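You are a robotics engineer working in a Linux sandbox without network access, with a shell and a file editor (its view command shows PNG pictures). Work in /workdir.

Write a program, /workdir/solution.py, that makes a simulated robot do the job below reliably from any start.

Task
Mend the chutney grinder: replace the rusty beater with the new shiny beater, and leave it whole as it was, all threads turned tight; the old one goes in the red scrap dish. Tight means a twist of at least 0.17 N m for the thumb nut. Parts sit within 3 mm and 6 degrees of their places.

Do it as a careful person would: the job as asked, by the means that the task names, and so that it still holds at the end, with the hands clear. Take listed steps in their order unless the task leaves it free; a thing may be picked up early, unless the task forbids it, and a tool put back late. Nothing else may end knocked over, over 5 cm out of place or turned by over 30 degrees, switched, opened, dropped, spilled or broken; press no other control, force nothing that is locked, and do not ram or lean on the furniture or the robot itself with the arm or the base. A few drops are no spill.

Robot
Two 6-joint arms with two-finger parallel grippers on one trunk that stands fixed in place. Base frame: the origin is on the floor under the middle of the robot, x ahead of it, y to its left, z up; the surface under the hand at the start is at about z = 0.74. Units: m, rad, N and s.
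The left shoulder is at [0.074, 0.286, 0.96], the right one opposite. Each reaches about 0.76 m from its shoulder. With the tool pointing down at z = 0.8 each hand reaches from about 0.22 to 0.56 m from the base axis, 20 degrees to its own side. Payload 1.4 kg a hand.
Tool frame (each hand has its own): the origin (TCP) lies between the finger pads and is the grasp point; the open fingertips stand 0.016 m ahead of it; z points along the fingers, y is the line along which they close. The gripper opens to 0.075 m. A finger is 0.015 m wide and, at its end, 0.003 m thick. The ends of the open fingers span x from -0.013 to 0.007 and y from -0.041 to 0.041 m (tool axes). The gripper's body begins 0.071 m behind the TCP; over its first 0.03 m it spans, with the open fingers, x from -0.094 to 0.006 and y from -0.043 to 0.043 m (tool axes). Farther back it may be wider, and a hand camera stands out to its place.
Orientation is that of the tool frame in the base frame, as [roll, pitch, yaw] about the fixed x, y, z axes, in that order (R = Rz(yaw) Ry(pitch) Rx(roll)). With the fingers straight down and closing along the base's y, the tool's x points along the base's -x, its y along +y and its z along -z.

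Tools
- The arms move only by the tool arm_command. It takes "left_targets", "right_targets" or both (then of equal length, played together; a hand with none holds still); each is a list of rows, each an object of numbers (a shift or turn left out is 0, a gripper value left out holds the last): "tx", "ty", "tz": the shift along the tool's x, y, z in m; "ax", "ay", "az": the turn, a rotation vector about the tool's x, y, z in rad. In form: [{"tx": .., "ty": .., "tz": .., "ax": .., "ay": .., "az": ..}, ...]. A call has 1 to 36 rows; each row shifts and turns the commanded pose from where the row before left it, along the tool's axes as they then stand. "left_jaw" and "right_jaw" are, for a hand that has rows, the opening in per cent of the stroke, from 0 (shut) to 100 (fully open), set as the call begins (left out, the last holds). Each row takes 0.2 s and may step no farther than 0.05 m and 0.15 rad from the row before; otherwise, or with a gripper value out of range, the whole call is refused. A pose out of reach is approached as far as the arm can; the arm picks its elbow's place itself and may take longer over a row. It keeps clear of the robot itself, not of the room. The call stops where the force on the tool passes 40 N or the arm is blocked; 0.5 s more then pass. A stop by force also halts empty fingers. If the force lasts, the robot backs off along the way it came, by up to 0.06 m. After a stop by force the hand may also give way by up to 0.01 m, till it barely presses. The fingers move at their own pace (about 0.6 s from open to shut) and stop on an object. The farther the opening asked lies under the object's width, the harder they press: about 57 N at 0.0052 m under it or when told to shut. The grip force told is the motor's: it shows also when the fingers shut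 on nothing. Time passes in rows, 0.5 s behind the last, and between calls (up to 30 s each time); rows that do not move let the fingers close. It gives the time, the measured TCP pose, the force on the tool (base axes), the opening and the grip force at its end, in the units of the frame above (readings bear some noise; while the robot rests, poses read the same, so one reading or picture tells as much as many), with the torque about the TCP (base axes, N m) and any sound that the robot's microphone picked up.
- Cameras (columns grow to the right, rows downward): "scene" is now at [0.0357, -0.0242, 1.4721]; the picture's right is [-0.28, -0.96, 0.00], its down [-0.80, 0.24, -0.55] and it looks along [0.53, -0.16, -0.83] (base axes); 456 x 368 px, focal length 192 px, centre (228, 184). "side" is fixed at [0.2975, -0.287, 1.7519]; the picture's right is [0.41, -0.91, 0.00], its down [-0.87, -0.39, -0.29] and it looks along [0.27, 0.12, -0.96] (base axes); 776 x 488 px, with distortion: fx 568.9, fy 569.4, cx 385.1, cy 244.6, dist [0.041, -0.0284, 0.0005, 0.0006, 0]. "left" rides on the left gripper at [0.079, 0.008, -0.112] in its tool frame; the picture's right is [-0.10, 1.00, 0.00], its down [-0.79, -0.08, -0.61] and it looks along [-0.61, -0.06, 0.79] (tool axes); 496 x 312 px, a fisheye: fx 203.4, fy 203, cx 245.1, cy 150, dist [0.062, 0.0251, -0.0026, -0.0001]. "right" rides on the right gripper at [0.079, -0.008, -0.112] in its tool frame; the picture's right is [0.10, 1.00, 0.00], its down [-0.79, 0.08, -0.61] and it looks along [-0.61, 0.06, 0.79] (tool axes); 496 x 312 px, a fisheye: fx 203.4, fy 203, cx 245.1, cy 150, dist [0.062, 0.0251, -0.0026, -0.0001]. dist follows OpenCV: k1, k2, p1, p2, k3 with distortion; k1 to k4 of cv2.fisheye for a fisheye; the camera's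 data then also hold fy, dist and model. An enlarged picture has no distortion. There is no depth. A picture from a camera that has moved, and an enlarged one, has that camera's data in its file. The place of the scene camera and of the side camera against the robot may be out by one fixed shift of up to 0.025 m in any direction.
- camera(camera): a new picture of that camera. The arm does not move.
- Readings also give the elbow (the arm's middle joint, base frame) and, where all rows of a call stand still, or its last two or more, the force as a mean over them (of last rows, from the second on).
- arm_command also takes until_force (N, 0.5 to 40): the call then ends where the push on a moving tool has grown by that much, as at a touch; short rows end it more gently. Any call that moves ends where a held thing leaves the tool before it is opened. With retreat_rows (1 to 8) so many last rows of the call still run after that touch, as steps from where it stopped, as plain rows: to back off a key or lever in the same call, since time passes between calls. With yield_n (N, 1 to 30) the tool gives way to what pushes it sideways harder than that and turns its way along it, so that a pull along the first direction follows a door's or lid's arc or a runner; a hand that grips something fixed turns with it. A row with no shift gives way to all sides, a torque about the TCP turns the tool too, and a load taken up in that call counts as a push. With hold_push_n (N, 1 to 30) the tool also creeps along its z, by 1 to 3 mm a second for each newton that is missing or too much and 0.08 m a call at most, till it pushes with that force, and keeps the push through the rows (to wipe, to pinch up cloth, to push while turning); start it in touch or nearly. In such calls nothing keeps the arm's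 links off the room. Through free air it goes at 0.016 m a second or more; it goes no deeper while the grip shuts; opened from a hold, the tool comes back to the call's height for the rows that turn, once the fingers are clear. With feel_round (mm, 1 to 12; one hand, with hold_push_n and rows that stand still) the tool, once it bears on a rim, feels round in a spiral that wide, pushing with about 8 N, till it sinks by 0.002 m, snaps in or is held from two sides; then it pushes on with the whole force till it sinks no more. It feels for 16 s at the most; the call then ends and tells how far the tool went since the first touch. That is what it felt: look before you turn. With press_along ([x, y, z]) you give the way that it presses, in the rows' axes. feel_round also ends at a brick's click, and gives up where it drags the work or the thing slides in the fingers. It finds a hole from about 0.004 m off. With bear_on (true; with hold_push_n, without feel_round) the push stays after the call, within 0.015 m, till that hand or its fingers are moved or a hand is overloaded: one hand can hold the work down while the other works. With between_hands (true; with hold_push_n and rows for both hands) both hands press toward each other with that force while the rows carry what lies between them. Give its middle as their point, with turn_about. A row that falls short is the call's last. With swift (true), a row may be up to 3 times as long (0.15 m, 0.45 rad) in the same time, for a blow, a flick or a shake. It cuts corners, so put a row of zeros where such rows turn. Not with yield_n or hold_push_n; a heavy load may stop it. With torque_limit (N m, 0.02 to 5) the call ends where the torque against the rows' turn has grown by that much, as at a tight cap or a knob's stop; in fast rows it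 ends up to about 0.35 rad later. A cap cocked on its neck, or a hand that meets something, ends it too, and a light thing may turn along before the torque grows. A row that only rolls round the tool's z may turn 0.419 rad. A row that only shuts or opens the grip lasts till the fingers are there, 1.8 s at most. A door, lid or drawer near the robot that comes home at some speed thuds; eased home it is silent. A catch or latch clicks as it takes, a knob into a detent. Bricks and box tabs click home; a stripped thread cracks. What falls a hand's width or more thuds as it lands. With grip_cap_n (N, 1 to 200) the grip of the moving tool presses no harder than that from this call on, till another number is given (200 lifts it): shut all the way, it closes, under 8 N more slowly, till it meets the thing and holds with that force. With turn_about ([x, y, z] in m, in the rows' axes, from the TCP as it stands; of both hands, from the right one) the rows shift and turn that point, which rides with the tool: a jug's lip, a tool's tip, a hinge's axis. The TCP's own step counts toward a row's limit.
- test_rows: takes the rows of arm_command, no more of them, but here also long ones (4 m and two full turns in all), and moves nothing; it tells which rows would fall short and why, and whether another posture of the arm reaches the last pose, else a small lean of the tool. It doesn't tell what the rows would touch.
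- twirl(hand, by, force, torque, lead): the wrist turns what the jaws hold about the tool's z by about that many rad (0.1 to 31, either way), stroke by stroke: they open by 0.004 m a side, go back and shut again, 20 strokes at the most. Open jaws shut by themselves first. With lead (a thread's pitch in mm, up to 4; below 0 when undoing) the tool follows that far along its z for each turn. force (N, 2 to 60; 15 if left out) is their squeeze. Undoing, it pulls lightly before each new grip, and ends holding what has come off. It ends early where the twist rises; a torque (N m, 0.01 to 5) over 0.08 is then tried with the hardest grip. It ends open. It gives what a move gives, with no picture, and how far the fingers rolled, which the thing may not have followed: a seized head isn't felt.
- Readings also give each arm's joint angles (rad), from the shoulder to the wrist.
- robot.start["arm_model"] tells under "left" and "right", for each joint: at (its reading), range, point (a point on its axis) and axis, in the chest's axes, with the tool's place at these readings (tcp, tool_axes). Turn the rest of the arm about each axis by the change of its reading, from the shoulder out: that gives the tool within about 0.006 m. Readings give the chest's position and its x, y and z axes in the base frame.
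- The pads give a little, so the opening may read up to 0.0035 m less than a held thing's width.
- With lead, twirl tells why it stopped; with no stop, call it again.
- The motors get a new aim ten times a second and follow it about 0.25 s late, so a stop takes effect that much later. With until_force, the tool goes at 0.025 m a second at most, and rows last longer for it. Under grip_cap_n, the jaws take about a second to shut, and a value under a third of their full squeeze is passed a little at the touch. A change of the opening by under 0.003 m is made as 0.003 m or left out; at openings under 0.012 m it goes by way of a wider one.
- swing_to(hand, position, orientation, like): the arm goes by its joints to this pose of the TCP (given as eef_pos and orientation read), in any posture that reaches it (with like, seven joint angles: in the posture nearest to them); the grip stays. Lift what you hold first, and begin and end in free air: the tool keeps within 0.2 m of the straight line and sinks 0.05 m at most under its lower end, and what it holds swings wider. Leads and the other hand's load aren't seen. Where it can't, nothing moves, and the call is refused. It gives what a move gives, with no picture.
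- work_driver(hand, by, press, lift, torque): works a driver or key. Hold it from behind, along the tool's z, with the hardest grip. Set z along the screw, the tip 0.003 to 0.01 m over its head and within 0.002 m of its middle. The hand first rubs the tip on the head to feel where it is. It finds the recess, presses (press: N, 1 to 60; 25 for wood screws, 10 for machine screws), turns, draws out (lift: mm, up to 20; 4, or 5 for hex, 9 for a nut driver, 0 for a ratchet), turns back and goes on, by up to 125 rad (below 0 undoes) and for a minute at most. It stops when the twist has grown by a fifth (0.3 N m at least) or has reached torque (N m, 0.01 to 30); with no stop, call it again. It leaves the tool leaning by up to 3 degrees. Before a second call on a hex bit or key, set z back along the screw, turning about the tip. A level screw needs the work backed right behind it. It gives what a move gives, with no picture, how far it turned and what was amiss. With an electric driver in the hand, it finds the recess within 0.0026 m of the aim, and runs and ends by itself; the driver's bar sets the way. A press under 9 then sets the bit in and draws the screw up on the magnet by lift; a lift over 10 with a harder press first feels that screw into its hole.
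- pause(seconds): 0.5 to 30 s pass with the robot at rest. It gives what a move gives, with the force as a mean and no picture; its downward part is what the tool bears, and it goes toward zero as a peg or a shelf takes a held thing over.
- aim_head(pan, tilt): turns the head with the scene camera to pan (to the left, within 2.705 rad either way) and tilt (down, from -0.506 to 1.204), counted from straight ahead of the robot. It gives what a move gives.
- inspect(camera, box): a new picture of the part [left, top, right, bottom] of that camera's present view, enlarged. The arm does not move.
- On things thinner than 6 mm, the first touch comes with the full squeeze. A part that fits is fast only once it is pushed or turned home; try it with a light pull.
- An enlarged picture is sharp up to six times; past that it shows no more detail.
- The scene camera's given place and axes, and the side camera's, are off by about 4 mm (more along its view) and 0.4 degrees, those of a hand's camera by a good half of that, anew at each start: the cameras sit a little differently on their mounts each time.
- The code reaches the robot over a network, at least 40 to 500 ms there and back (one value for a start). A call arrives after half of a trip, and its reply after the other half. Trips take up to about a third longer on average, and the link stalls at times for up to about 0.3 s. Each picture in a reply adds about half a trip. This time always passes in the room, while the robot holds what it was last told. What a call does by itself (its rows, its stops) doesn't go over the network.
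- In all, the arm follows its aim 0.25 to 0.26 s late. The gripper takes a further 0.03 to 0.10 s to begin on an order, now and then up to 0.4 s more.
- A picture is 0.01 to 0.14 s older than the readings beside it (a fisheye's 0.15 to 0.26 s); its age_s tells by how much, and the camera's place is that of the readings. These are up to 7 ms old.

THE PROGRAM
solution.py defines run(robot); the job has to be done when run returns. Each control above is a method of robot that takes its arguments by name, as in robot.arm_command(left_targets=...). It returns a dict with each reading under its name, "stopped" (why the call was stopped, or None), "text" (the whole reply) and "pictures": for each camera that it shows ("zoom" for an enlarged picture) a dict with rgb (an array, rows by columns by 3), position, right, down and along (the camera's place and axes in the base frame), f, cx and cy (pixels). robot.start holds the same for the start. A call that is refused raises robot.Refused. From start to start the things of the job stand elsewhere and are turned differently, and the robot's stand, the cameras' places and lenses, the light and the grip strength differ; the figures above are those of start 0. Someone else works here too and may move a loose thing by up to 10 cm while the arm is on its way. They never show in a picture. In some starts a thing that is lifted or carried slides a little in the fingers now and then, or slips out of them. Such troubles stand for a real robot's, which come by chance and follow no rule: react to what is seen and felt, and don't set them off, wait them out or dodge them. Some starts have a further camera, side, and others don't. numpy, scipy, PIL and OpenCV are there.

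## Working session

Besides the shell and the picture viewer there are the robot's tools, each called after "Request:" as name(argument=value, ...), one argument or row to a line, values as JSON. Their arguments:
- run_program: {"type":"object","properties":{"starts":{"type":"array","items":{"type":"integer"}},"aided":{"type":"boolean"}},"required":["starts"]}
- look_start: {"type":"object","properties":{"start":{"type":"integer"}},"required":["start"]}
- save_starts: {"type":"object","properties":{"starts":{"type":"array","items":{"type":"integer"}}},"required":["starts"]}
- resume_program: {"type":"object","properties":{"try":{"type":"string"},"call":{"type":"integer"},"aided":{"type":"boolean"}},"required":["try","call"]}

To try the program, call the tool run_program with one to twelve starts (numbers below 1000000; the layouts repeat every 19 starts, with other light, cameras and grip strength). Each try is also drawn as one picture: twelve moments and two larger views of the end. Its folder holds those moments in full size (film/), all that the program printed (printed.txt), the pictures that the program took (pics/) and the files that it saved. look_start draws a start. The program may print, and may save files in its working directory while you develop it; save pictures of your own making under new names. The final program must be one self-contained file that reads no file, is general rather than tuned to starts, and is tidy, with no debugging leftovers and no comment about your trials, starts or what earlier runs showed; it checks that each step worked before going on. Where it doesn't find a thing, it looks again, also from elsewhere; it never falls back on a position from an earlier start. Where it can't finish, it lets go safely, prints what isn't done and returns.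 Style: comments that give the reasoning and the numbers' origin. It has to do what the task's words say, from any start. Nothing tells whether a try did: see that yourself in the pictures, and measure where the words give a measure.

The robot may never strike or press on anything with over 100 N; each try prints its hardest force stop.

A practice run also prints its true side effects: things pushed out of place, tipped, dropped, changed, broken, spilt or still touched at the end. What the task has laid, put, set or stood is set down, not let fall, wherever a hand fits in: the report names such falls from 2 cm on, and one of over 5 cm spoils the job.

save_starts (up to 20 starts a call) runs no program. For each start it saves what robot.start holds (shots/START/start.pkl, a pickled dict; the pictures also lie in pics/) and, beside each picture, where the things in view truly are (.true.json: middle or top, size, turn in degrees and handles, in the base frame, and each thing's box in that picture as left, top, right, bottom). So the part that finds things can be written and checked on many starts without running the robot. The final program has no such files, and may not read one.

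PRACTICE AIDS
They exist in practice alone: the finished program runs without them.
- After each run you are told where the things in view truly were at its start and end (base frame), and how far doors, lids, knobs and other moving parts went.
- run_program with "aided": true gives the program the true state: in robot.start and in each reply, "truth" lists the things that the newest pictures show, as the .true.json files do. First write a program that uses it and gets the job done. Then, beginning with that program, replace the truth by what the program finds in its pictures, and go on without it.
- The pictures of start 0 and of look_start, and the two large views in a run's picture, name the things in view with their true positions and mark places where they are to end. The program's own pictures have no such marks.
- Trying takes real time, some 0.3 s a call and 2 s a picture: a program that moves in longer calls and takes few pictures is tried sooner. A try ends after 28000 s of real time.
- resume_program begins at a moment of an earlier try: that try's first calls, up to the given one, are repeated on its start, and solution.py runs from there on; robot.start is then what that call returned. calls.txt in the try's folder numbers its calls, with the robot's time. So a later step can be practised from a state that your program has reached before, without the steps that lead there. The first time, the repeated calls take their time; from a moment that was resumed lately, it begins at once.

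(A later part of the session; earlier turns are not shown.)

```bash
cd /workdir && grep -l "NOTE undo" runs/*/out.txt runs/*/printed.txt 2>/dev/null | head; grep -h "NOTE undo" runs/045*/out.txt | cut -c1-260 | head -30; echo; grep -h "twist" runs/04[3-6]*/out.txt | cut -c1-100 | head -40; cat dev/devrun.py
```

```text
runs/045_start22/out.txt
runs/045_start23/out.txt
runs/045_start26/out.txt
runs/045_start30/out.txt
runs/045_start31/out.txt
runs/045_start32/out.txt
runs/045_start33/out.txt
runs/045_start34/out.txt
runs/045_start35/out.txt
runs/045_start36/out.txt
NOTE undo friction [ 0.02 -0.04 -0.05 -0.02] torque [-0.16 -0.29 -0.23 -0.23 -0.16 -0.17 -0.13 -0.15 -0.14 -0.12 -0.11 -0.11 -0.12 -0.1  -0.11 -0.01 -0.06 -0.06 -0.07 -0.07 -0.05 -0.05 -0.06 -0.11]
NOTE undo friction [-0.03 -0.05 -0.02 -0.05] torque [-0.13 -0.04 -0.12 -0.15 -0.15 -0.15 -0.17 -0.15 -0.18 -0.09 -0.15 -0.09 -0.1  -0.07 -0.11 -0.2  -0.11 -0.1  -0.07 -0.07 -0.08 -0.09 -0.03 -0.03]
NOTE undo friction [-0.03  0.01 -0.03 -0.03] torque [-0.15 -0.16 -0.16 -0.16 -0.17 -0.19 -0.16 -0.14 -0.14 -0.13 -0.13 -0.11 -0.08 -0.11 -0.12 -0.08 -0.06 -0.04 -0.1  -0.06 -0.08 -0.09 -0.06 -0.08]
NOTE undo friction [ 0.   -0.04  0.   -0.03] torque [-0.16 -0.19 -0.25 -0.17 -0.17 -0.17 -0.15 -0.11 -0.12 -0.08 -0.11 -0.11 -0.07 -0.09 -0.07 -0.07 -0.1  -0.07 -0.03 -0.06 -0.08 -0.07 -0.04 -0.06]
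NOTE undo friction [-0.05 -0.02  0.   -0.06] torque [-0.17 -0.18 -0.18 -0.2  -0.23 -0.18 -0.16 -0.16 -0.14 -0.13 -0.12 -0.11 -0.12 -0.05 -0.08 -0.1  -0.06 -0.08 -0.08 -0.09 -0.05 -0.08 -0.04 -0.11]
NOTE undo friction [ 0.   -0.02 -0.04 -0.02] torque [-0.22 -0.24 -0.23 -0.26 -0.2  -0.18 -0.19 -0.13 -0.14 -0.11 -0.1  -0.09 -0.09 -0.08 -0.06 -0.06 -0.07 -0.04 -0.05 -0.08 -0.09 -0.03 -0.09 -0.08]
NOTE undo friction [ 0.   -0.04 -0.02 -0.01] torque [-0.14 -0.24 -0.28 -0.24 -0.22 -0.14 -0.16 -0.16 -0.18 -0.14 -0.09 -0.14 -0.14 -0.09 -0.09 -0.05 -0.1  -0.06 -0.08 -0.06 -0.05 -0.04 -0.09 -0.05]
NOTE undo friction [-0.01 -0.03 -0.02 -0.02] torque [-0.12 -0.14 -0.19 -0.16 -0.16 -0.14 -0.17 -0.16 -0.19 -0.16 -0.2  -0.24 -0.16 -0.18 -0.12 -0.11 -0.09 -0.06 -0.08 -0.09 -0.07 -0.09 -0.09 -0.11]
NOTE undo friction [-0.01 -0.01 -0.03 -0.02] torque [-0.16 -0.22 -0.25 -0.29 -0.23 -0.18 -0.12 -0.14 -0.11 -0.13 -0.1  -0.12 -0.1  -0.08 -0.1  -0.06 -0.07 -0.07 -0.1  -0.06 -0.06 -0.03 -0.07 -0.05]
NOTE undo friction [-0.03 -0.02  0.   -0.02] torque [-0.09 -0.22 -0.26 -0.24 -0.2  -0.21 -0.18 -0.04 -0.15 -0.11 -0.11 -0.13 -0.12 -0.1  -0.11 -0.07 -0.07 -0.1  -0.03 -0.07 -0.03 -0.08 -0.11 -0.07]
NOTE undo friction [-0.02 -0.04 -0.03  0.  ] torque [-0.14 -0.21 -0.25 -0.19 -0.18 -0.17 -0.14 -0.17 -0.11 -0.1  -0.11 -0.12 -0.08 -0.06 -0.05 -0.07 -0.1  -0.06 -0.05 -0.09 -0.06 -0.05 -0.07 -0.07]
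NOTE undo friction [-0.01 -0.01 -0.03 -0.01] torque [-0.11 -0.12 -0.14 -0.15 -0.11 -0.19 -0.21 -0.23 -0.22 -0.1  -0.14 -0.15 -0.17 -0.2  -0.15 -0.13 -0.12 -0.1  -0.12 -0.06 -0.03 -0.1  -0.11 -0.09]

twist 0.31 0.05
twist 0.33999999999999997 0.03
twist 0.35 0.09
twist 0.35000000000000003 0.04
twist 0.34 0.06
twist 0.32 0.06
twist 0.32999999999999996 0.03
twist 0.35000000000000003 0.05
twist 0.32 0.04
twist 0.31 0.04
twist 0.33 0.05
twist 0.30000000000000004 0.03
twist 0.32999999999999996 0.03
twist 0.31000000000000005 0.03
twist 0.31000000000000005 0.03
twist 0.36000000000000004 0.04
twist 0.33 0.06
twist 0.35 0.03
twist 0.32999999999999996 0.02
twist 0.33999999999999997 0.07
twist 0.32 0.05
twist 0.33 0.04
twist 0.31 0.05
twist 0.34 0.05
twist 0.35 0.03
twist 0.31999999999999995 0.03
twist 0.31 0.05
twist 0.36 0.05
twist 0.33 0.04
twist 0.33 0.05
twist 0.32999999999999996 0.03
twist 0.35 0.03
twist 0.32 0.04
twist 0.30000000000000004 0.03
twist 0.35 0.07
twist 0.35 0.06
twist 0.39999999999999997 0.08
twist 0.38 0.04
twist 0.37 0.05
twist 0.38 0.07
NAMES = {'jar': 'chutney jar', 'tray': 'brass tray', 'lid': 'chutney jar lid', 'collar': 'sealing collar'}
def true_foot(name, T):
    t = T.get(NAMES.get(name, name)) or T.get('red ' + name)
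    if t is None: return None
    if 'centre' not in t: return at_height(t['top'], 0.74), t['yaw'], 0
    y = np.radians(t['yaw']); off = {'jar': 0.023, 'lid': 0.017}.get(name, 0)
    return np.array(t['centre']) - off * heading(y) - t['size'][2] / 2 * UP, t['yaw'], t['tilt']
def log_sighting(hand, thing, view, S, guess=None):
    T = view.truth if view is not None else TRUTH
    s = S[0] if S else None; t = true_foot(thing.name, T); guess = guess or thing.at
    if view is not None:
        pickle.dump(dict(name=thing.name, shape=[k for k, v in globals().items() if v is (thing.loose_shape if hand.held is thing else thing.shape)][0], S=[x.__dict__ for x in S], guess=guess and guess.__dict__, true=t), open('views/%03d.s' % view.num, 'wb'))
    if s is None: dbg('S', thing.name, 'none'); return
    dbg('S', hand.hand[0], 'v%s' % getattr(view, 'num', '-'), thing.name + ('*' if hand.held is thing else ''), s.p, 'y%.0f t%.1f' % tuple(np.degrees([s.yaw, s.tilt])), 'fit', [round(float(x.fit), 2) for x in S],
        'dguess', '' if guess is None else ((s.p - guess.p) * 1000).round(1), 'dtrue', '' if t is None else '%s y%.0f t%d' % (((s.p - t[0]) * 1000).round(1), np.degrees(wrap(s.yaw - np.radians(t[1]), np.pi)), t[2]))
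def save_state(job, i):
    class P(pickle.Pickler):
        def persistent_id(self, o):
            if o is job.right.robot: return 'robot'
            if isinstance(o, Shape): return [k for k, v in globals().items() if v is o][0]
            if isinstance(o, type) and o.__name__ in globals() and globals()[o.__name__] is o and o.__module__ == Job.__module__: return o.__name__
    for v in getattr(job, 'views', []): v.fields = {}
    t = max(job.left.reply['t'], job.right.reply['t'])
    with open('state_%02d.pkl' % i, 'wb') as f: P(f).dump((t, i, job))
def load_state(robot, f):
    class U(pickle.Unpickler):
        def persistent_load(self, k): return robot if k == 'robot' else globals()[k]
    return U(open(f, 'rb')).load()
def run(robot):
    import traceback
    first = 0
    if robot.start['t'] > 1:
        f = open('/workdir/dev/resume.txt').read().strip(); t, first, job = load_state(robot, f); dbg('resumed', f, t, robot.start['t'])
    else:
        job = Job(robot)
    stop = int(open('/workdir/dev/stop.txt').read()) if os.path.exists('/workdir/dev/stop.txt') else 99
    for i, (what, step) in enumerate(job.steps()):
        if i < first: continue
        if i >= stop: return
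        if i: save_state(job, i)
        dbg('STEP', i, what, 't%.1f' % max(job.left.reply['t'], job.right.reply['t']), 'cpu %.0f' % time.process_time())
        try: globals().get("before_step", lambda *a: 0)(job, i); job.attempt(step)
        except Exception:
            dbg('ERROR', traceback.format_exc()); print('failed at', what, traceback.format_exc()[-300:]); job.let_go_safely(); return
    dbg('DONE'); print('done')
```

```bash
cd /workdir && grep -il "left the tool" runs/04[3-6]*/calls.txt runs/04[3-6]*/out.txt 2>/dev/null; grep -i "slipped" runs/04[3-6]*/out.txt | head; head -5 runs/046_start47/calls.txt; cat src/p5_shapes.py | head -80; for r in runs/046_*; do echo $r; awk '/^STEP 11/{f=1} f&&/^S r/' $r/out.txt | grep -E "thumb nut|jar " | cut -c1-150 | head -4; done
```

```text
runs/043_start8/out.txt
runs/046_start44/out.txt
runs/043_start8/out.txt:NOTE the shiny beater slipped out of the fingers
runs/045_start30/out.txt:NOTE the rusty beater slipped out of the fingers
runs/046_start44/out.txt:NOTE the thumb nut slipped out of the fingers
runs/046_start46/out.txt:NOTE the shiny beater slipped out of the fingers
1 1.0 s swing_to
2 3.0 s arm_command
3 4.2 s swing_to
4 7.1 s arm_command
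5 8.8 s arm_command
# ---------------------------------------------------------------- the things' shapes
# All sizes are in metres and were measured from enlarged pictures taken all round each thing.

def oblong(x0, x1, half_width, z):
    """Three sides of a rectangle, open toward x0."""
    return [(x0, half_width, z), (x1, half_width, z), (x1, -half_width, z), (x0, -half_width, z)]


def rounded_square(half_x, half_y, radius, z):
    corners = [np.array([sx * (half_x - radius), sy * (half_y - radius), z]) + radius * heading(i * np.pi / 2 + a)
               for i, (sx, sy) in enumerate(((1, 1), (-1, 1), (-1, -1), (1, -1))) for a in np.linspace(0, np.pi / 2, 7)]
    return corners + corners[:1]


def add_nut(shape, z):
    return shape.ring(0.010, z + 0.018).ring(0.0118, z + 0.016).ring(0.0118, z + 0.0045, False).cylinder(
        0.0118, z + 0.0045, z + 0.016)


def add_bush(shape, radius, z, height):
    """The collar and the beater's hub: a tube with an 8.7 mm bore and chamfered edges."""
    top = z + height
    shape.ring(radius, top - 0.0008).ring(0.00435, top - 0.0012).ring(0.005, top + 0.0002)
    return shape.cylinder(radius, z, top - 0.0008)


def add_blades(shape):
    """Two flat bars, 68 x 8 x 3 mm; the low one lies along x."""
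    for quarter in range(4):
        z, spin = (0.0035, 0.0085)[quarter % 2], rot_z(quarter * np.pi / 2)
        shape.path(oblong(0.009, 0.0338, 0.0038, z + 0.0008) @ spin.T)
        shape.path(oblong(0.009, 0.0338, 0.0038, z - 0.0010) @ spin.T, False)
    return shape.block((-0.034, -0.0039, 0.002), (0.034, 0.0039, 0.0044)).block((-0.0039, -0.034, 0.007), (0.0039, 0.034, 0.0094))


def add_stud(shape, bare_from, tip):
    return shape.ring(0.003, tip).ring(0.004, tip - 0.0013).cylinder(0.004, bare_from, tip - 0.0013)


def add_lid(shape, z):
    """The clear lid shows by its rim, the inside of its dark gasket, the tab (along x) and the fin."""
    shape.ring(0.0622, z + 0.0084).ring(0.0506, z + 0.0056)
    shape.path(oblong(0.062, 0.096, 0.015, z + 0.009))
    for y in (0.007, -0.007):
        shape.path([(-0.018, y, z + 0.034), (0.018, y, z + 0.034)], False)
    return shape


def add_jar(shape, z):
    """The rim, the loop of the handle (along x), the foot and the body."""
    shape.ring(0.0575, z + 0.109)
    for y in (0.0105, -0.0105):
        shape.path([(0.062, y, z + 0.1065), (0.108, y, z + 0.1065), (0.114, y, z + 0.101)])
        shape.path([(0.114, y, z + 0.101), (0.102, y, z + 0.052), (0.094, y, z + 0.043), (0.068, y, z + 0.04)], False)
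    return shape.ring(0.0695, z + 0.004, False).cylinder(0.0695, z + 0.002, z + 0.008).cylinder(0.055, z + 0.06, z + 0.104)


LID_SEAT, STUD_FOOT = 0.104, 0.048      # heights in the jar: the lid's foot, the flange under the beater
STUD_HEIGHT, BEATER_HEIGHT, COLLAR_HEIGHT, NUT_HEIGHT = 0.0385, 0.018, 0.010, 0.018
FLOOR = 0.004                           # of the tray and of the dish, over the table

NUT = add_nut(Shape(0.001), 0)
COLLAR = add_bush(Shape(0.001), 0.010, 0, COLLAR_HEIGHT).ring(0.010, 0.0002, False)
COLLAR_ON_STUD = add_stud(add_bush(Shape(0.001), 0.010, 0, COLLAR_HEIGHT), COLLAR_HEIGHT, STUD_HEIGHT - BEATER_HEIGHT)
BEATER = add_blades(add_bush(Shape(0.0013, 36, np.pi), 0.009, 0, BEATER_HEIGHT))
BEATER_ON_STUD = add_stud(add_blades(add_bush(Shape(0.0013, 36, np.pi), 0.009, 0, BEATER_HEIGHT)), BEATER_HEIGHT, STUD_HEIGHT)
STUD = add_stud(Shape(0.0008), 0, STUD_HEIGHT).ring(0.010, 0).cylinder(0.010, -0.005, 0)
LID = add_lid(Shape(0.003, 90), 0).ring(0.0546, 0.0044)
LID_ON_JAR = add_jar(add_lid(Shape(0.003, 90), 0), -LID_SEAT)
CLOSED_JAR = add_jar(add_lid(Shape(0.003, 90), LID_SEAT), 0)
OPEN_JAR = add_jar(Shape(0.003, 90), 0)
TRAY = Shape(0.006, 45, np.pi).path(rounded_square(0.125, 0.1175, 0.02, 0.011))
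DISH = Shape(0.003, 18, np.pi / 2).path(rounded_square(0.0525, 0.0525, 0.013, 0.022))


runs/046_start40
runs/046_start41
S r v71 thumb nut [ 0.413  -0.0871  0.8194] y5 t0.3 fit [0.77, 0.77, 0.77, 0.77, 0.77, 0.77, 0.76, 0.76, 0.31, 0.29, 0.17, 0.17] dguess [-1.4 -0.2  0.
S r v72 jar [ 0.4131 -0.0865  0.741 ] y134 t0.3 fit [0.75] dguess [ 0.1  0.6 -0.1] dtrue [-2.9  0.1  1.5] y0 t0
S r v75 jar [ 0.4128 -0.0867  0.7419] y134 t0.2 fit [0.78, 0.78, 0.78, 0.78, 0.71, 0.69, 0.62, 0.48, 0.48, 0.45, 0.45, 0.42, 0.4] dguess [-0.2  0.3  0
S r v76 jar [ 0.4125 -0.0868  0.7413] y134 t0.4 fit [0.79, 0.79, 0.79, 0.79, 0.74, 0.68, 0.64, 0.5, 0.48, 0.5, 0.46, 0.43, 0.42] dguess [-0.3 -0.1 -0.
runs/046_start42
S r v70 thumb nut [ 0.404  -0.0896  0.8196] y-7 t0.3 fit [0.79, 0.78, 0.78, 0.78, 0.78, 0.78, 0.78, 0.78, 0.71, 0.32, 0.26, 0.17] dguess [-2.3  0.2  1
S r v71 jar [ 0.4042 -0.0889  0.7413] y133 t0.4 fit [0.74] dguess [ 0.3  0.6 -0.6] dtrue [-2.4 -0.1  1.8] y0 t0
S r v74 jar [ 0.403  -0.0883  0.7423] y133 t0.4 fit [0.75, 0.75, 0.74, 0.74, 0.69, 0.62, 0.61, 0.52, 0.51, 0.45, 0.45, 0.42, 0.4] dguess [-0.9  1.3  0
S r v75 jar [ 0.4037 -0.0896  0.742 ] y133 t0.4 fit [0.75, 0.75, 0.75, 0.75, 0.75, 0.63, 0.61, 0.48, 0.49, 0.47, 0.42, 0.42, 0.41] dguess [ 0.7 -1.3 -
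runs/046_start43
S r v64 thumb nut [ 0.4118 -0.0896  0.8201] y-1 t0.4 fit [0.74, 0.74, 0.74, 0.74, 0.74, 0.74, 0.34, 0.33, 0.33, 0.25, 0.23, 0.2] dguess [-0.7 -0.3  1.
S r v65 jar [ 0.4122 -0.0897  0.7414] y135 t0.3 fit [0.76] dguess [ 0.4 -0.1 -0.5] dtrue [-1.8 -9.2  1.9] y1 t0
S r v68 jar [ 0.4109 -0.0882  0.7424] y135 t0.3 fit [0.76, 0.76, 0.76, 0.76, 0.72, 0.64, 0.62, 0.52, 0.47, 0.44, 0.44, 0.43, 0.38] dguess [-0.9  1.4  
S r v69 jar [ 0.4124 -0.0902  0.7423] y132 t0.1 fit [0.73, 0.73, 0.73, 0.73, 0.68, 0.62, 0.62, 0.51, 0.47, 0.47, 0.47, 0.46, 0.43] dguess [ 1.5 -2.  -
runs/046_start44
S r v66 thumb nut [ 0.4166 -0.0898  0.819 ] y2 t0.3 fit [0.7, 0.69, 0.69, 0.69, 0.36, 0.32, 0.32, 0.31, 0.29, 0.27, 0.23, 0.18] dguess [-0.   0.7  0.3
S r v67 jar [ 0.417  -0.0897  0.7408] y135 t0.3 fit [0.76] dguess [ 0.4  0.1 -0.2] dtrue [-2.3 -3.4  0.3] y0 t0
S r v70 jar [ 0.4164 -0.0896  0.7416] y135 t0.3 fit [0.76, 0.76, 0.76, 0.76, 0.73, 0.48, 0.48, 0.46, 0.45, 0.44, 0.43, 0.41, 0.36] dguess [-0.1  0.2  
S r v71 jar [ 0.4171 -0.0891  0.7413] y136 t0.0 fit [0.72, 0.71, 0.71, 0.71, 0.65, 0.63, 0.61, 0.48, 0.44, 0.43, 0.41, 0.41, 0.4] dguess [ 0.7  0.5 -0
runs/046_start45
S r v64 thumb nut [ 0.4139 -0.0829  0.8196] y3 t0.3 fit [0.71, 0.71, 0.71, 0.71, 0.65, 0.34, 0.34, 0.32, 0.31, 0.29, 0.29, 0.23] dguess [-1.4 -0.6  0.
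S r v65 jar [ 0.4146 -0.0828  0.7412] y135 t0.4 fit [0.74] dguess [ 0.7  0.1 -0.1] dtrue [-2.7  7.5  1.7] y0 t0
S r v68 jar [ 0.4141 -0.083   0.7422] y135 t0.3 fit [0.77, 0.77, 0.77, 0.77, 0.71, 0.64, 0.63, 0.48, 0.44, 0.45, 0.45, 0.41, 0.4] dguess [ 0.2 -0.1  0
S r v69 jar [ 0.4157 -0.0826  0.7422] y135 t0.3 fit [0.74, 0.74, 0.74, 0.74, 0.67, 0.61, 0.63, 0.64, 0.58, 0.57, 0.49, 0.45, 0.43] dguess [ 1.6  0.3 -
runs/046_start46
S r v67 thumb nut [ 0.4134 -0.0905  0.8193] y1 t0.4 fit [0.76, 0.76, 0.76, 0.76, 0.76, 0.76, 0.76, 0.76, 0.32, 0.29, 0.18, 0.17] dguess [-2.  -0.5  0.
S r v68 jar [ 0.4129 -0.0899  0.7413] y135 t0.4 fit [0.75] dguess [-0.5  0.6 -0.4] dtrue [-4.1  4.6  0.8] y1 t0
S r v73 jar [ 0.4127 -0.0894  0.7419] y135 t0.3 fit [0.76, 0.76, 0.76, 0.76, 0.72, 0.65, 0.64, 0.46, 0.46, 0.44, 0.42, 0.4, 0.4] dguess [-0.7  1.2  0.
S r v74 jar [ 0.4116 -0.0889  0.7414] y135 t0.4 fit [0.77, 0.77, 0.77, 0.77, 0.73, 0.66, 0.64, 0.51, 0.49, 0.42, 0.42, 0.42, 0.38] dguess [-1.   0.4 -
runs/046_start47
S r v64 thumb nut [ 0.4131 -0.0892  0.8195] y2 t0.3 fit [0.76, 0.76, 0.75, 0.75, 0.75, 0.43, 0.35, 0.29, 0.28, 0.28, 0.26, 0.18] dguess [ 0.2 -0.5  0.
S r v65 jar [ 0.4127 -0.0874  0.7416] y134 t0.5 fit [0.7] dguess [-0.4  1.7 -0.3] dtrue [-3.   6.4  2.1] y1 t0
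runs/046_start48
S r v64 thumb nut [ 0.4087 -0.0868  0.8196] y-4 t0.3 fit [0.79, 0.79, 0.79, 0.79, 0.79, 0.79, 0.75, 0.56, 0.32, 0.3, 0.19, 0.19] dguess [-1.4 -0.1  1.
S r v65 jar [ 0.4097 -0.0873  0.7415] y134 t0.4 fit [0.72] dguess [ 1.  -0.6 -0.2] dtrue [-3.3  3.2  2. ] y0 t0
S r v68 jar [ 0.4086 -0.0858  0.7424] y134 t0.3 fit [0.75, 0.75, 0.75, 0.75, 0.71, 0.63, 0.62, 0.52, 0.51, 0.47, 0.44, 0.43, 0.39] dguess [-0.1  0.9  
S r v69 jar [ 0.411  -0.087   0.7426] y134 t0.3 fit [0.73, 0.73, 0.73, 0.73, 0.68, 0.68, 0.61, 0.58, 0.64, 0.49, 0.48, 0.47, 0.43] dguess [ 2.4 -1.1  
runs/046_start49
S r v70 thumb nut [ 0.4095 -0.0859  0.8202] y0 t0.4 fit [0.72, 0.72, 0.72, 0.72, 0.72, 0.72, 0.72, 0.71, 0.33, 0.28, 0.22, 0.2] dguess [-1.6 -0.2  0.7
S r v71 jar [ 0.4097 -0.0852  0.7412] y134 t0.3 fit [0.74] dguess [ 0.2  0.8 -0.7] dtrue [-2.2  0.4  1.7] y-0 t0
S r v74 jar [ 0.408  -0.0844  0.7422] y134 t0.3 fit [0.77, 0.77, 0.77, 0.77, 0.71, 0.7, 0.64, 0.54, 0.49, 0.45, 0.42, 0.4, 0.4] dguess [-1.5  1.6  0.3
S r v75 jar [ 0.4083 -0.0847  0.742 ] y134 t0.4 fit [0.73, 0.74, 0.73, 0.74, 0.66, 0.62, 0.61, 0.47, 0.47, 0.48, 0.41, 0.41, 0.39] dguess [ 0.3 -0.4 -
runs/046_start50
S r v71 thumb nut [ 0.4203 -0.0814  0.8201] y2 t0.4 fit [0.75, 0.75, 0.75, 0.75, 0.75, 0.75, 0.74, 0.72, 0.53, 0.29, 0.27, 0.2] dguess [-1.5 -0.3  0.2
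S r v72 jar [ 0.4204 -0.0801  0.7411] y134 t0.4 fit [0.74] dguess [ 0.1  1.3 -0.3] dtrue [-3.6  4.4  0.6] y0 t0
S r v75 jar [ 0.4191 -0.0814  0.742 ] y134 t0.4 fit [0.7, 0.7, 0.7, 0.7, 0.66, 0.63, 0.61, 0.49, 0.46, 0.43, 0.43, 0.43, 0.39] dguess [-1.1  0.   0.6]
S r v76 jar [ 0.4211 -0.0813  0.7423] y133 t0.1 fit [0.71, 0.71, 0.71, 0.71, 0.67, 0.66, 0.59, 0.58, 0.49, 0.45, 0.44, 0.42, 0.39] dguess [2.  0.1 0.2
runs/046_start51
S r v66 thumb nut [ 0.4124 -0.0925  0.8201] y-3 t0.4 fit [0.7, 0.69, 0.7, 0.69, 0.69, 0.69, 0.33, 0.32, 0.31, 0.3, 0.29, 0.23] dguess [-0.7 -0.7  1. ]
S r v67 jar [ 0.4123 -0.0921  0.741 ] y136 t0.3 fit [0.74] dguess [-0.1  0.4 -0.3] dtrue [-3.2 -1.1  1.5] y-0 t0
S r v70 jar [ 0.4115 -0.0915  0.7421] y136 t0.3 fit [0.73, 0.72, 0.73, 0.73, 0.73, 0.62, 0.6, 0.49, 0.44, 0.45, 0.42, 0.42, 0.39] dguess [-0.9  1.   0
S r v71 jar [ 0.4127 -0.0919  0.7424] y136 t0.1 fit [0.71, 0.71, 0.71, 0.71, 0.64, 0.6, 0.59, 0.47, 0.44, 0.43, 0.42, 0.42, 0.4] dguess [ 1.2 -0.4  0.
```

```bash
cd /workdir && for r in 043_start8 045_start30 046_start44 046_start46; do echo == $r; grep -B9 -A7 "slipped out" runs/$r/out.txt | cut -c1-230; done
```

```text
== 043_start8
  view 26 r
S r v26 shiny beater [ 0.581  -0.1491  0.7428] y148 t0.2 fit [0.71, 0.71, 0.71, 0.71, 0.71, 0.71, 0.71, 0.71, 0.71, 0.71, 0.71, 0.44, 0.34] dguess [ 1.1 -2.5  1. ] dtrue [-2.   4.9  2.8] y0 t0
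  . r t125.8 n1  [ 0.5794 -0.1518  0.7832] e [-0.2 -0.4  2.2] [-0.2 -0.1 -0.1] F [-0.7  0.2  1.2] T [0.03 0.07 0.  ] w 0.0328 g 0.0 
  . r t127.3 n4  [ 0.5794 -0.1519  0.7676] e [-0.2 -0.5  1.6] [-0.2  0.  -0. ] F [-2.3  0.2  1.9] T [ 0.    0.04 -0.04] w 0.0328 g 0.2 
  . r t128.5 n2  [ 0.579  -0.1511  0.7662] e [-0.5  0.3  0.2] [-0.3  0.  -0. ] F [-3.4 -1.1  1.4] T [0.01 0.05 0.  ] w 0.0328 g 0.2 
  . r t130.1 n3 {'jaw': 0.0} [ 0.5797 -0.1513  0.7661] e [0.2 0.1 0.1] [-0.  -0.1 -0. ] F [-0.7  0.2  1.2] T [-0.01  0.05 -0.03] w 0.0168 g 57.9 
  . r t131.4 n3  [ 0.5793 -0.1513  0.781 ] e [-0.3  0.1 -5. ] [-0.1  0.1  0. ] F [-0.6 -0.2 -2.6] T [-0.01 -0.03 -0.04] w 0.0168 g 58.1 
  . r t132.5 n1 {'swing': 1} [ 0.5795 -0.1511  0.7836] e [-0.1  0.3 -2.4] [-0.  -0.1 -0. ] F [ 3.5  1.5 -1.9] T [ 0.02 -0.02 -0.02] w 0.0168 g 58.1 
  . r t134.5 n13  [ 0.545  -0.1771  0.7985] e [110.7  94.    6.2] [-0.2  1.7 41.9] F [0.8 0.4 0.3] T [0.   0.02 0.02] w 0.0 g 44.7 ['stopped in row 4 (right hand): the held thing left the tool; the commanded pose is now the measur
NOTE the shiny beater slipped out of the fingers
  . r t136.3 n3 {'jaw': 43.87} [ 0.5465 -0.1769  0.8001] e [1.5 0.2 1.6] [ 0.  -0.2 -0. ] F [-3.1 -0.4 -0.1] T [0.03 0.   0.01] w 0.033 g 0.1 
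  . r t137.3 n1 {'swing': 1} [ 0.5445 -0.177   0.7984] e [-0.5  0.1 -0.1] [-0.   0.1  0. ] F [0.9 0.  1.1] T [0.   0.07 0.01] w 0.033 g 0.0 
  . r t138.7 n3  [ 0.5454 -0.1765  0.8359] e [ 0.4  0.7 -2.5] [-0. -0. -0.] F [ 0.   0.4 -2.2] T [ 0.01 -0.07  0.01] w 0.033 g 0.0 
  . r t139.7 n1 {'swing': 1} [ 0.5455 -0.1764  0.836 ] e [ 0.5  0.8 -2.4] [-0. -0. -0.] F [ 0.3 -0.3 -2.4] T [ 0.   -0.08  0.  ] w 0.033 g 0.1 
  . r t142.5 n10  [ 0.5302 -0.1727  0.8229] e [0.6 0.2 1. ] [0.2 0.2 0.2] F [-2.9 -1.1 -0.2] T [ 0.03 -0.04  0.05] w 0.033 g 0.1 
  view 27 r
S r v27 shiny beater [ 0.5803 -0.1394  0.7399] y147 t0.1 fit [0.72, 0.72, 0.72, 0.72, 0.72, 0.72, 0.72, 0.72, 0.72, 0.72, 0.72, 0.44, 0.36] dguess [34.2 36.2 -0.1] dtrue [-1.7  7.6 -0.1] y1 t0
== 045_start30
  view 47 r
S r v47 rusty beater [ 0.4167 -0.0883  0.7904] y135 t0.3 fit [0.56, 0.56, 0.56, 0.56, 0.56, 0.56, 0.56, 0.56, 0.56, 0.38, 0.31, 0.28, 0.24] dguess [0.1 0.2 0.6] dtrue [-0.3 -0.3  0.4] y-0 t0
  . r t531.8 n1  [ 0.4133 -0.0914  0.8304] e [-1.3 -1.   1.8] [-0.1  0.1 -0.5] F [-0.1  0.1  2.2] T [-0.07  0.01  0.  ] w 0.0318 g 0.1 
  . r t533.4 n4  [ 0.4134 -0.0914  0.8148] e [-1.2 -1.   1.2] [-0.2  0.1 -0.5] F [-0.6 -0.5  1.5] T [-0.04  0.01 -0.01] w 0.0318 g 0.0 
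  . r t534.5 n2  [ 0.4132 -0.0914  0.8124] e [-1.4 -1.  -1.2] [-0.2  0.3 -0.5] F [-3.1 -1.2  0.3] T [-0.04  0.05  0.01] w 0.0318 g 0.0 
  . r t535.7 n2  [ 0.4146 -0.0897  0.8128] e [ 0.   0.7 -0.8] [-0.2  0.1 -0.4] F [-3.5 -1.2  0.6] T [-0.02 -0.02 -0.04] w 0.0318 g 0.1 
  . r t536.9 n2  [ 0.4147 -0.0897  0.8128] e [ 0.1  0.7 -0.8] [-0.2  0.1 -0.4] F [-3.2 -1.   0.8] T [-0.01  0.03 -0.02] w 0.0318 g 0.1 
  . r t538.4 n3 {'jaw': 0.0} [ 0.416  -0.09    0.8134] e [ 1.4  0.4 -0.2] [-0.1  0.  -0.1] F [-3.2 -1.4  0. ] T [ 0.   -0.03 -0.01] w 0.0166 g 53.4 
  . r t540.8 n8  [ 0.4168 -0.0949  0.8553] e [ 2.2 -4.5 -6.1] [-2.2  0.2  0.1] F [  0.8  -1.3 -10.8] T [-0.09 -0.22 -0.01] w 0.007 g 53.3 
NOTE the rusty beater slipped out of the fingers
  . r t542.4 n3 {'jaw': 43.87} [ 0.4161 -0.0908  0.859 ] e [ 1.5 -0.4 -2.5] [-0.6  0.4  0.3] F [ 1.1  0.2 -3.6] T [-0.04 -0.03  0.  ] w 0.0329 g 0.0 
  . r t543.8 n3  [ 0.4173 -0.0878  0.9013] e [ 2.7  2.6 -0.2] [-0.1 -0.1  0. ] F [ 0.4 -0.7 -2.1] T [ 0.01 -0.05 -0.01] w 0.0329 g 0.0 
  . r t544.8 n1 {'swing': 1} [ 0.4138 -0.0908  0.9004] e [-0.8 -0.4 -1.1] [-0.3  0.2 -0.1] F [4.  1.4 0.5] T [-0.06  0.    0.  ] w 0.0329 g 0.1 
  . r t547.4 n9  [ 0.417  -0.0808  0.8709] e [-0.5  0.4  0.6] [ 0.1 -0.1  0.3] F [-0.6 -0.3  0.1] T [ 0.01 -0.03  0.  ] w 0.0329 g 0.0 
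  view 48 r
S r v48 rusty beater [ 0.4124 -0.0898  0.7913] y135 t0.2 fit [0.67, 0.67, 0.67, 0.67, 0.67, 0.67, 0.67, 0.44, 0.43, 0.41, 0.34, 0.33, 0.31] dguess [-4.3 -1.5  1.5] dtrue [-2.6  0.2  1.3] y0 t0
  . r t549.4 n1 {'swing': 1} [ 0.417  -0.0808  0.8708] e [-0.5  0.4  0.5] [ 0.1 -0.1  0.3] F [0.6 0.  0. ] T [0.02 0.01 0.02] w 0.0329 g 0.1 
== 046_start44
S r v57 thumb nut [ 0.366  -0.2682  0.7436] y-6 t0.2 fit [0.75, 0.75, 0.75, 0.75, 0.74, 0.74, 0.33, 0.32, 0.28, 0.28, 0.28, 0.24] dguess [ 0.5 -0.7 -0.4] dtrue [-1.  -3.2 -0.4] y3 t0
  . r t582.8 n2  [ 0.3658 -0.2691  0.7769] e [-0.3 -1.   0.8] [ 0.1 -0.  -0.2] F [1.  0.6 0.9] T [ 0.01  0.04 -0.04] w 0.0391 g 0.1 
  . r t584.3 n4  [ 0.3651 -0.2681  0.7619] e [-0.9  0.   0.8] [ 0.1  0.1 -0. ] F [-0.2  0.1  1.7] T [-0.02  0.06  0.02] w 0.0391 g 0.0 
  . r t585.4 n2  [ 0.3651 -0.2683  0.7609] e [-0.9 -0.1 -0.2] [ 0.1  0.2 -0. ] F [-2.8 -0.1  0.8] T [-0.01 -0.01  0.04] w 0.0391 g 0.0 
  . r t586.5 n2  [ 0.3665 -0.2684  0.7614] e [ 0.5 -0.2  0.3] [ 0.1 -0.  -0. ] F [-2.5 -0.3  0.2] T [0.04 0.   0.  ] w 0.0391 g 0.1 
  . r t588.0 n3 {'jaw': 0.0} [ 0.3674 -0.2682  0.7611] e [ 1.4  0.  -0. ] [ 0.2 -0.  -0.1] F [-3.2 -0.5  0.9] T [ 0.01  0.04 -0.03] w 0.0224 g 56.0 
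  . r t589.3 n3  [ 0.3674 -0.2678  0.7789] e [ 1.4  0.4 -2.2] [ 0.1 -0.  -0. ] F [-0.3  0.7 -2.8] T [0.   0.02 0.02] w 0.0224 g 55.9 
  . r t590.4 n1 {'swing': 1} [ 0.3674 -0.2677  0.7797] e [ 1.4  0.5 -1.5] [ 0.2 -0.2  0. ] F [ 2.7  0.4 -1.7] T [-0.02 -0.01  0.02] w 0.0224 g 55.5 
  . r t592.1 n19  [ 0.3656 -0.2669  0.8996] e [ -34.  -182.7   19.3] [ -0.2   0.2 -71.5] F [ 0.5 -0.3 -1.9] T [ 0.01 -0.05  0.01] w 0.0 g 42.0 ['stopped in row 6 (right hand): the held thing left the tool; the commanded pose is no
NOTE the thumb nut slipped out of the fingers
  . r t593.6 n3 {'jaw': 51.73} [ 0.3659 -0.2669  0.8993] e [ 0.3 -0.  -0.3] [ 0.  -0.1 -0.1] F [ 0.  -0.3 -0.5] T [ 0.02 -0.02  0.  ] w 0.039 g 0.0 
  . r t594.5 n1 {'swing': 1} [ 0.3659 -0.2669  0.8993] e [ 0.3 -0.  -0.3] [ 0.  -0.1 -0.1] F [0.  0.5 0. ] T [ 0.   -0.04  0.  ] w 0.039 g 0.0 
  . r t595.8 n3  [ 0.3653 -0.2679  0.9368] e [-0.2 -1.  -2.8] [ 0.  -0.  -0.2] F [-1.   0.  -2.1] T [ 0.02 -0.06 -0.03] w 0.039 g 0.1 
  . r t596.8 n1 {'swing': 1} [ 0.3657 -0.2667  0.9388] e [ 0.1  0.2 -0.8] [ 0.  -0.1 -0.1] F [-1.2 -0.4 -1. ] T [-0.03 -0.04  0.01] w 0.039 g 0.1 
  . r t599.3 n9  [ 0.407  -0.255   0.8411] e [-2.6 -1.2  1.2] [0.2 0.2 0.1] F [-4.1 -1.   0.4] T [0.02 0.03 0.03] w 0.039 g 0.1 
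  view 58 r
S r v58 thumb nut [ 0.3656 -0.2745  0.7435] y-3 t0.2 fit [0.86, 0.86, 0.86, 0.85, 0.46, 0.46, 0.4, 0.4, 0.4, 0.38, 0.25, 0.25] dguess [ 1.4 -7.5 -0.5] dtrue [-0.4 -2.5 -0.5] y5 t0
== 046_start46
  . r t499.9 n1 {'swing': 1} [ 0.4144 -0.0896  0.9224] e [ 0.6 -0.5 -1.3] [-0.3 -0.1  0.3] F [-0.3 -0.4 -0.8] T [ 0.01 -0.04 -0.01] w 0.0297 g 0.0 
  . r t503.4 n14 {'jaw': 43.87} [ 0.4334 -0.2701  0.8083] e [-0.9 -0.5  1.1] [-0.2  0.1 -0.2] F [-0.6  0.2  0.9] T [-0.05  0.01 -0.01] w 0.0327 g 0.0 
  view 51 r
S r v51 shiny beater [ 0.4372 -0.2686  0.7427] y95 t0.1 fit [0.79, 0.79, 0.79, 0.79, 0.79, 0.79, 0.79, 0.79, 0.79, 0.79, 0.79, 0.53, 0.53] dguess [ 0.   0.8 -1.3] dtrue [-0.8  4.4 -1.3] y0 t0
  . r t505.2 n2  [ 0.4344 -0.2694  0.7817] e [ 0.1 -0.6  0.8] [-0.2  0.1 -0.3] F [-0.6 -1.6  2.1] T [ 0.01  0.1  -0.01] w 0.0327 g 0.0 
  . r t506.6 n4  [ 0.4341 -0.2686  0.7672] e [-0.2  0.2  1.3] [-0.2  0.1 -0.2] F [-0.4  0.5  1.7] T [-0.03  0.05  0.  ] w 0.0327 g 0.0 
  . r t507.6 n2  [ 0.4337 -0.2693  0.766 ] e [-0.6 -0.5  0.1] [-0.2  0.2 -0.2] F [ 0.3 -0.1  1. ] T [ 0.    0.06 -0.01] w 0.0327 g 0.0 
  . r t509.1 n3 {'jaw': 0.0} [ 0.4339 -0.2698  0.7655] e [-0.4 -1.  -0.4] [-0.2  0.2 -0.1] F [-2.6 -0.   1.4] T [-0.04 -0.02 -0.05] w 0.0168 g 57.8 
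  . r t510.3 n3  [ 0.4344 -0.2689  0.7828] e [ 0.1 -0.1 -3.1] [-0.3  0.3  0. ] F [ 0.7 -0.5 -3.2] T [ 0.01 -0.08 -0.03] w 0.0083 g 0.1 
NOTE the shiny beater slipped out of the fingers
  . r t511.8 n3 {'jaw': 43.87} [ 0.4343 -0.2695  0.7827] e [-0.  -0.6 -3.2] [ 0.   0.3 -0.1] F [ 2.4  0.5 -2. ] T [ 0.    0.02 -0.02] w 0.033 g 0.1 
  . r t513.0 n3  [ 0.4345 -0.2693  0.8225] e [ 0.2 -0.5 -3.4] [-0.   0.2 -0.1] F [ 0.6  0.  -2.5] T [ 0.02 -0.09 -0.04] w 0.033 g 0.0 
  . r t513.9 n1 {'swing': 1} [ 0.4348 -0.2691  0.8241] e [ 0.5 -0.3 -1.8] [-0.   0.2 -0.1] F [ 1.   0.2 -1.8] T [-0.02 -0.03 -0.01] w 0.033 g 0.2 
  . r t516.1 n8  [ 0.4438 -0.2627  0.8271] e [ 0.6 -1.1  0.7] [ 0.2 -0.2  0.2] F [-2.6 -0.5  0.5] T [ 0.04 -0.02  0.  ] w 0.033 g 0.0 
  view 52 r
S r v52 shiny beater [ 0.4369 -0.268   0.7423] y96 t0.1 fit [0.75, 0.75, 0.75, 0.75, 0.74, 0.74, 0.74, 0.74, 0.74, 0.74, 0.73, 0.61, 0.48] dguess [-0.8  0.7 -1.7] dtrue [-1.1  6.  -1.7] y1 t0
  . r t517.9 n1 {'swing': 1} [ 0.4438 -0.2622  0.8269] e [ 0.6 -0.6  0.5] [ 0.2 -0.2  0.3] F [-3.  -0.5  1. ] T [-0.03 -0.04  0.02] w 0.033 g 0.0 
```

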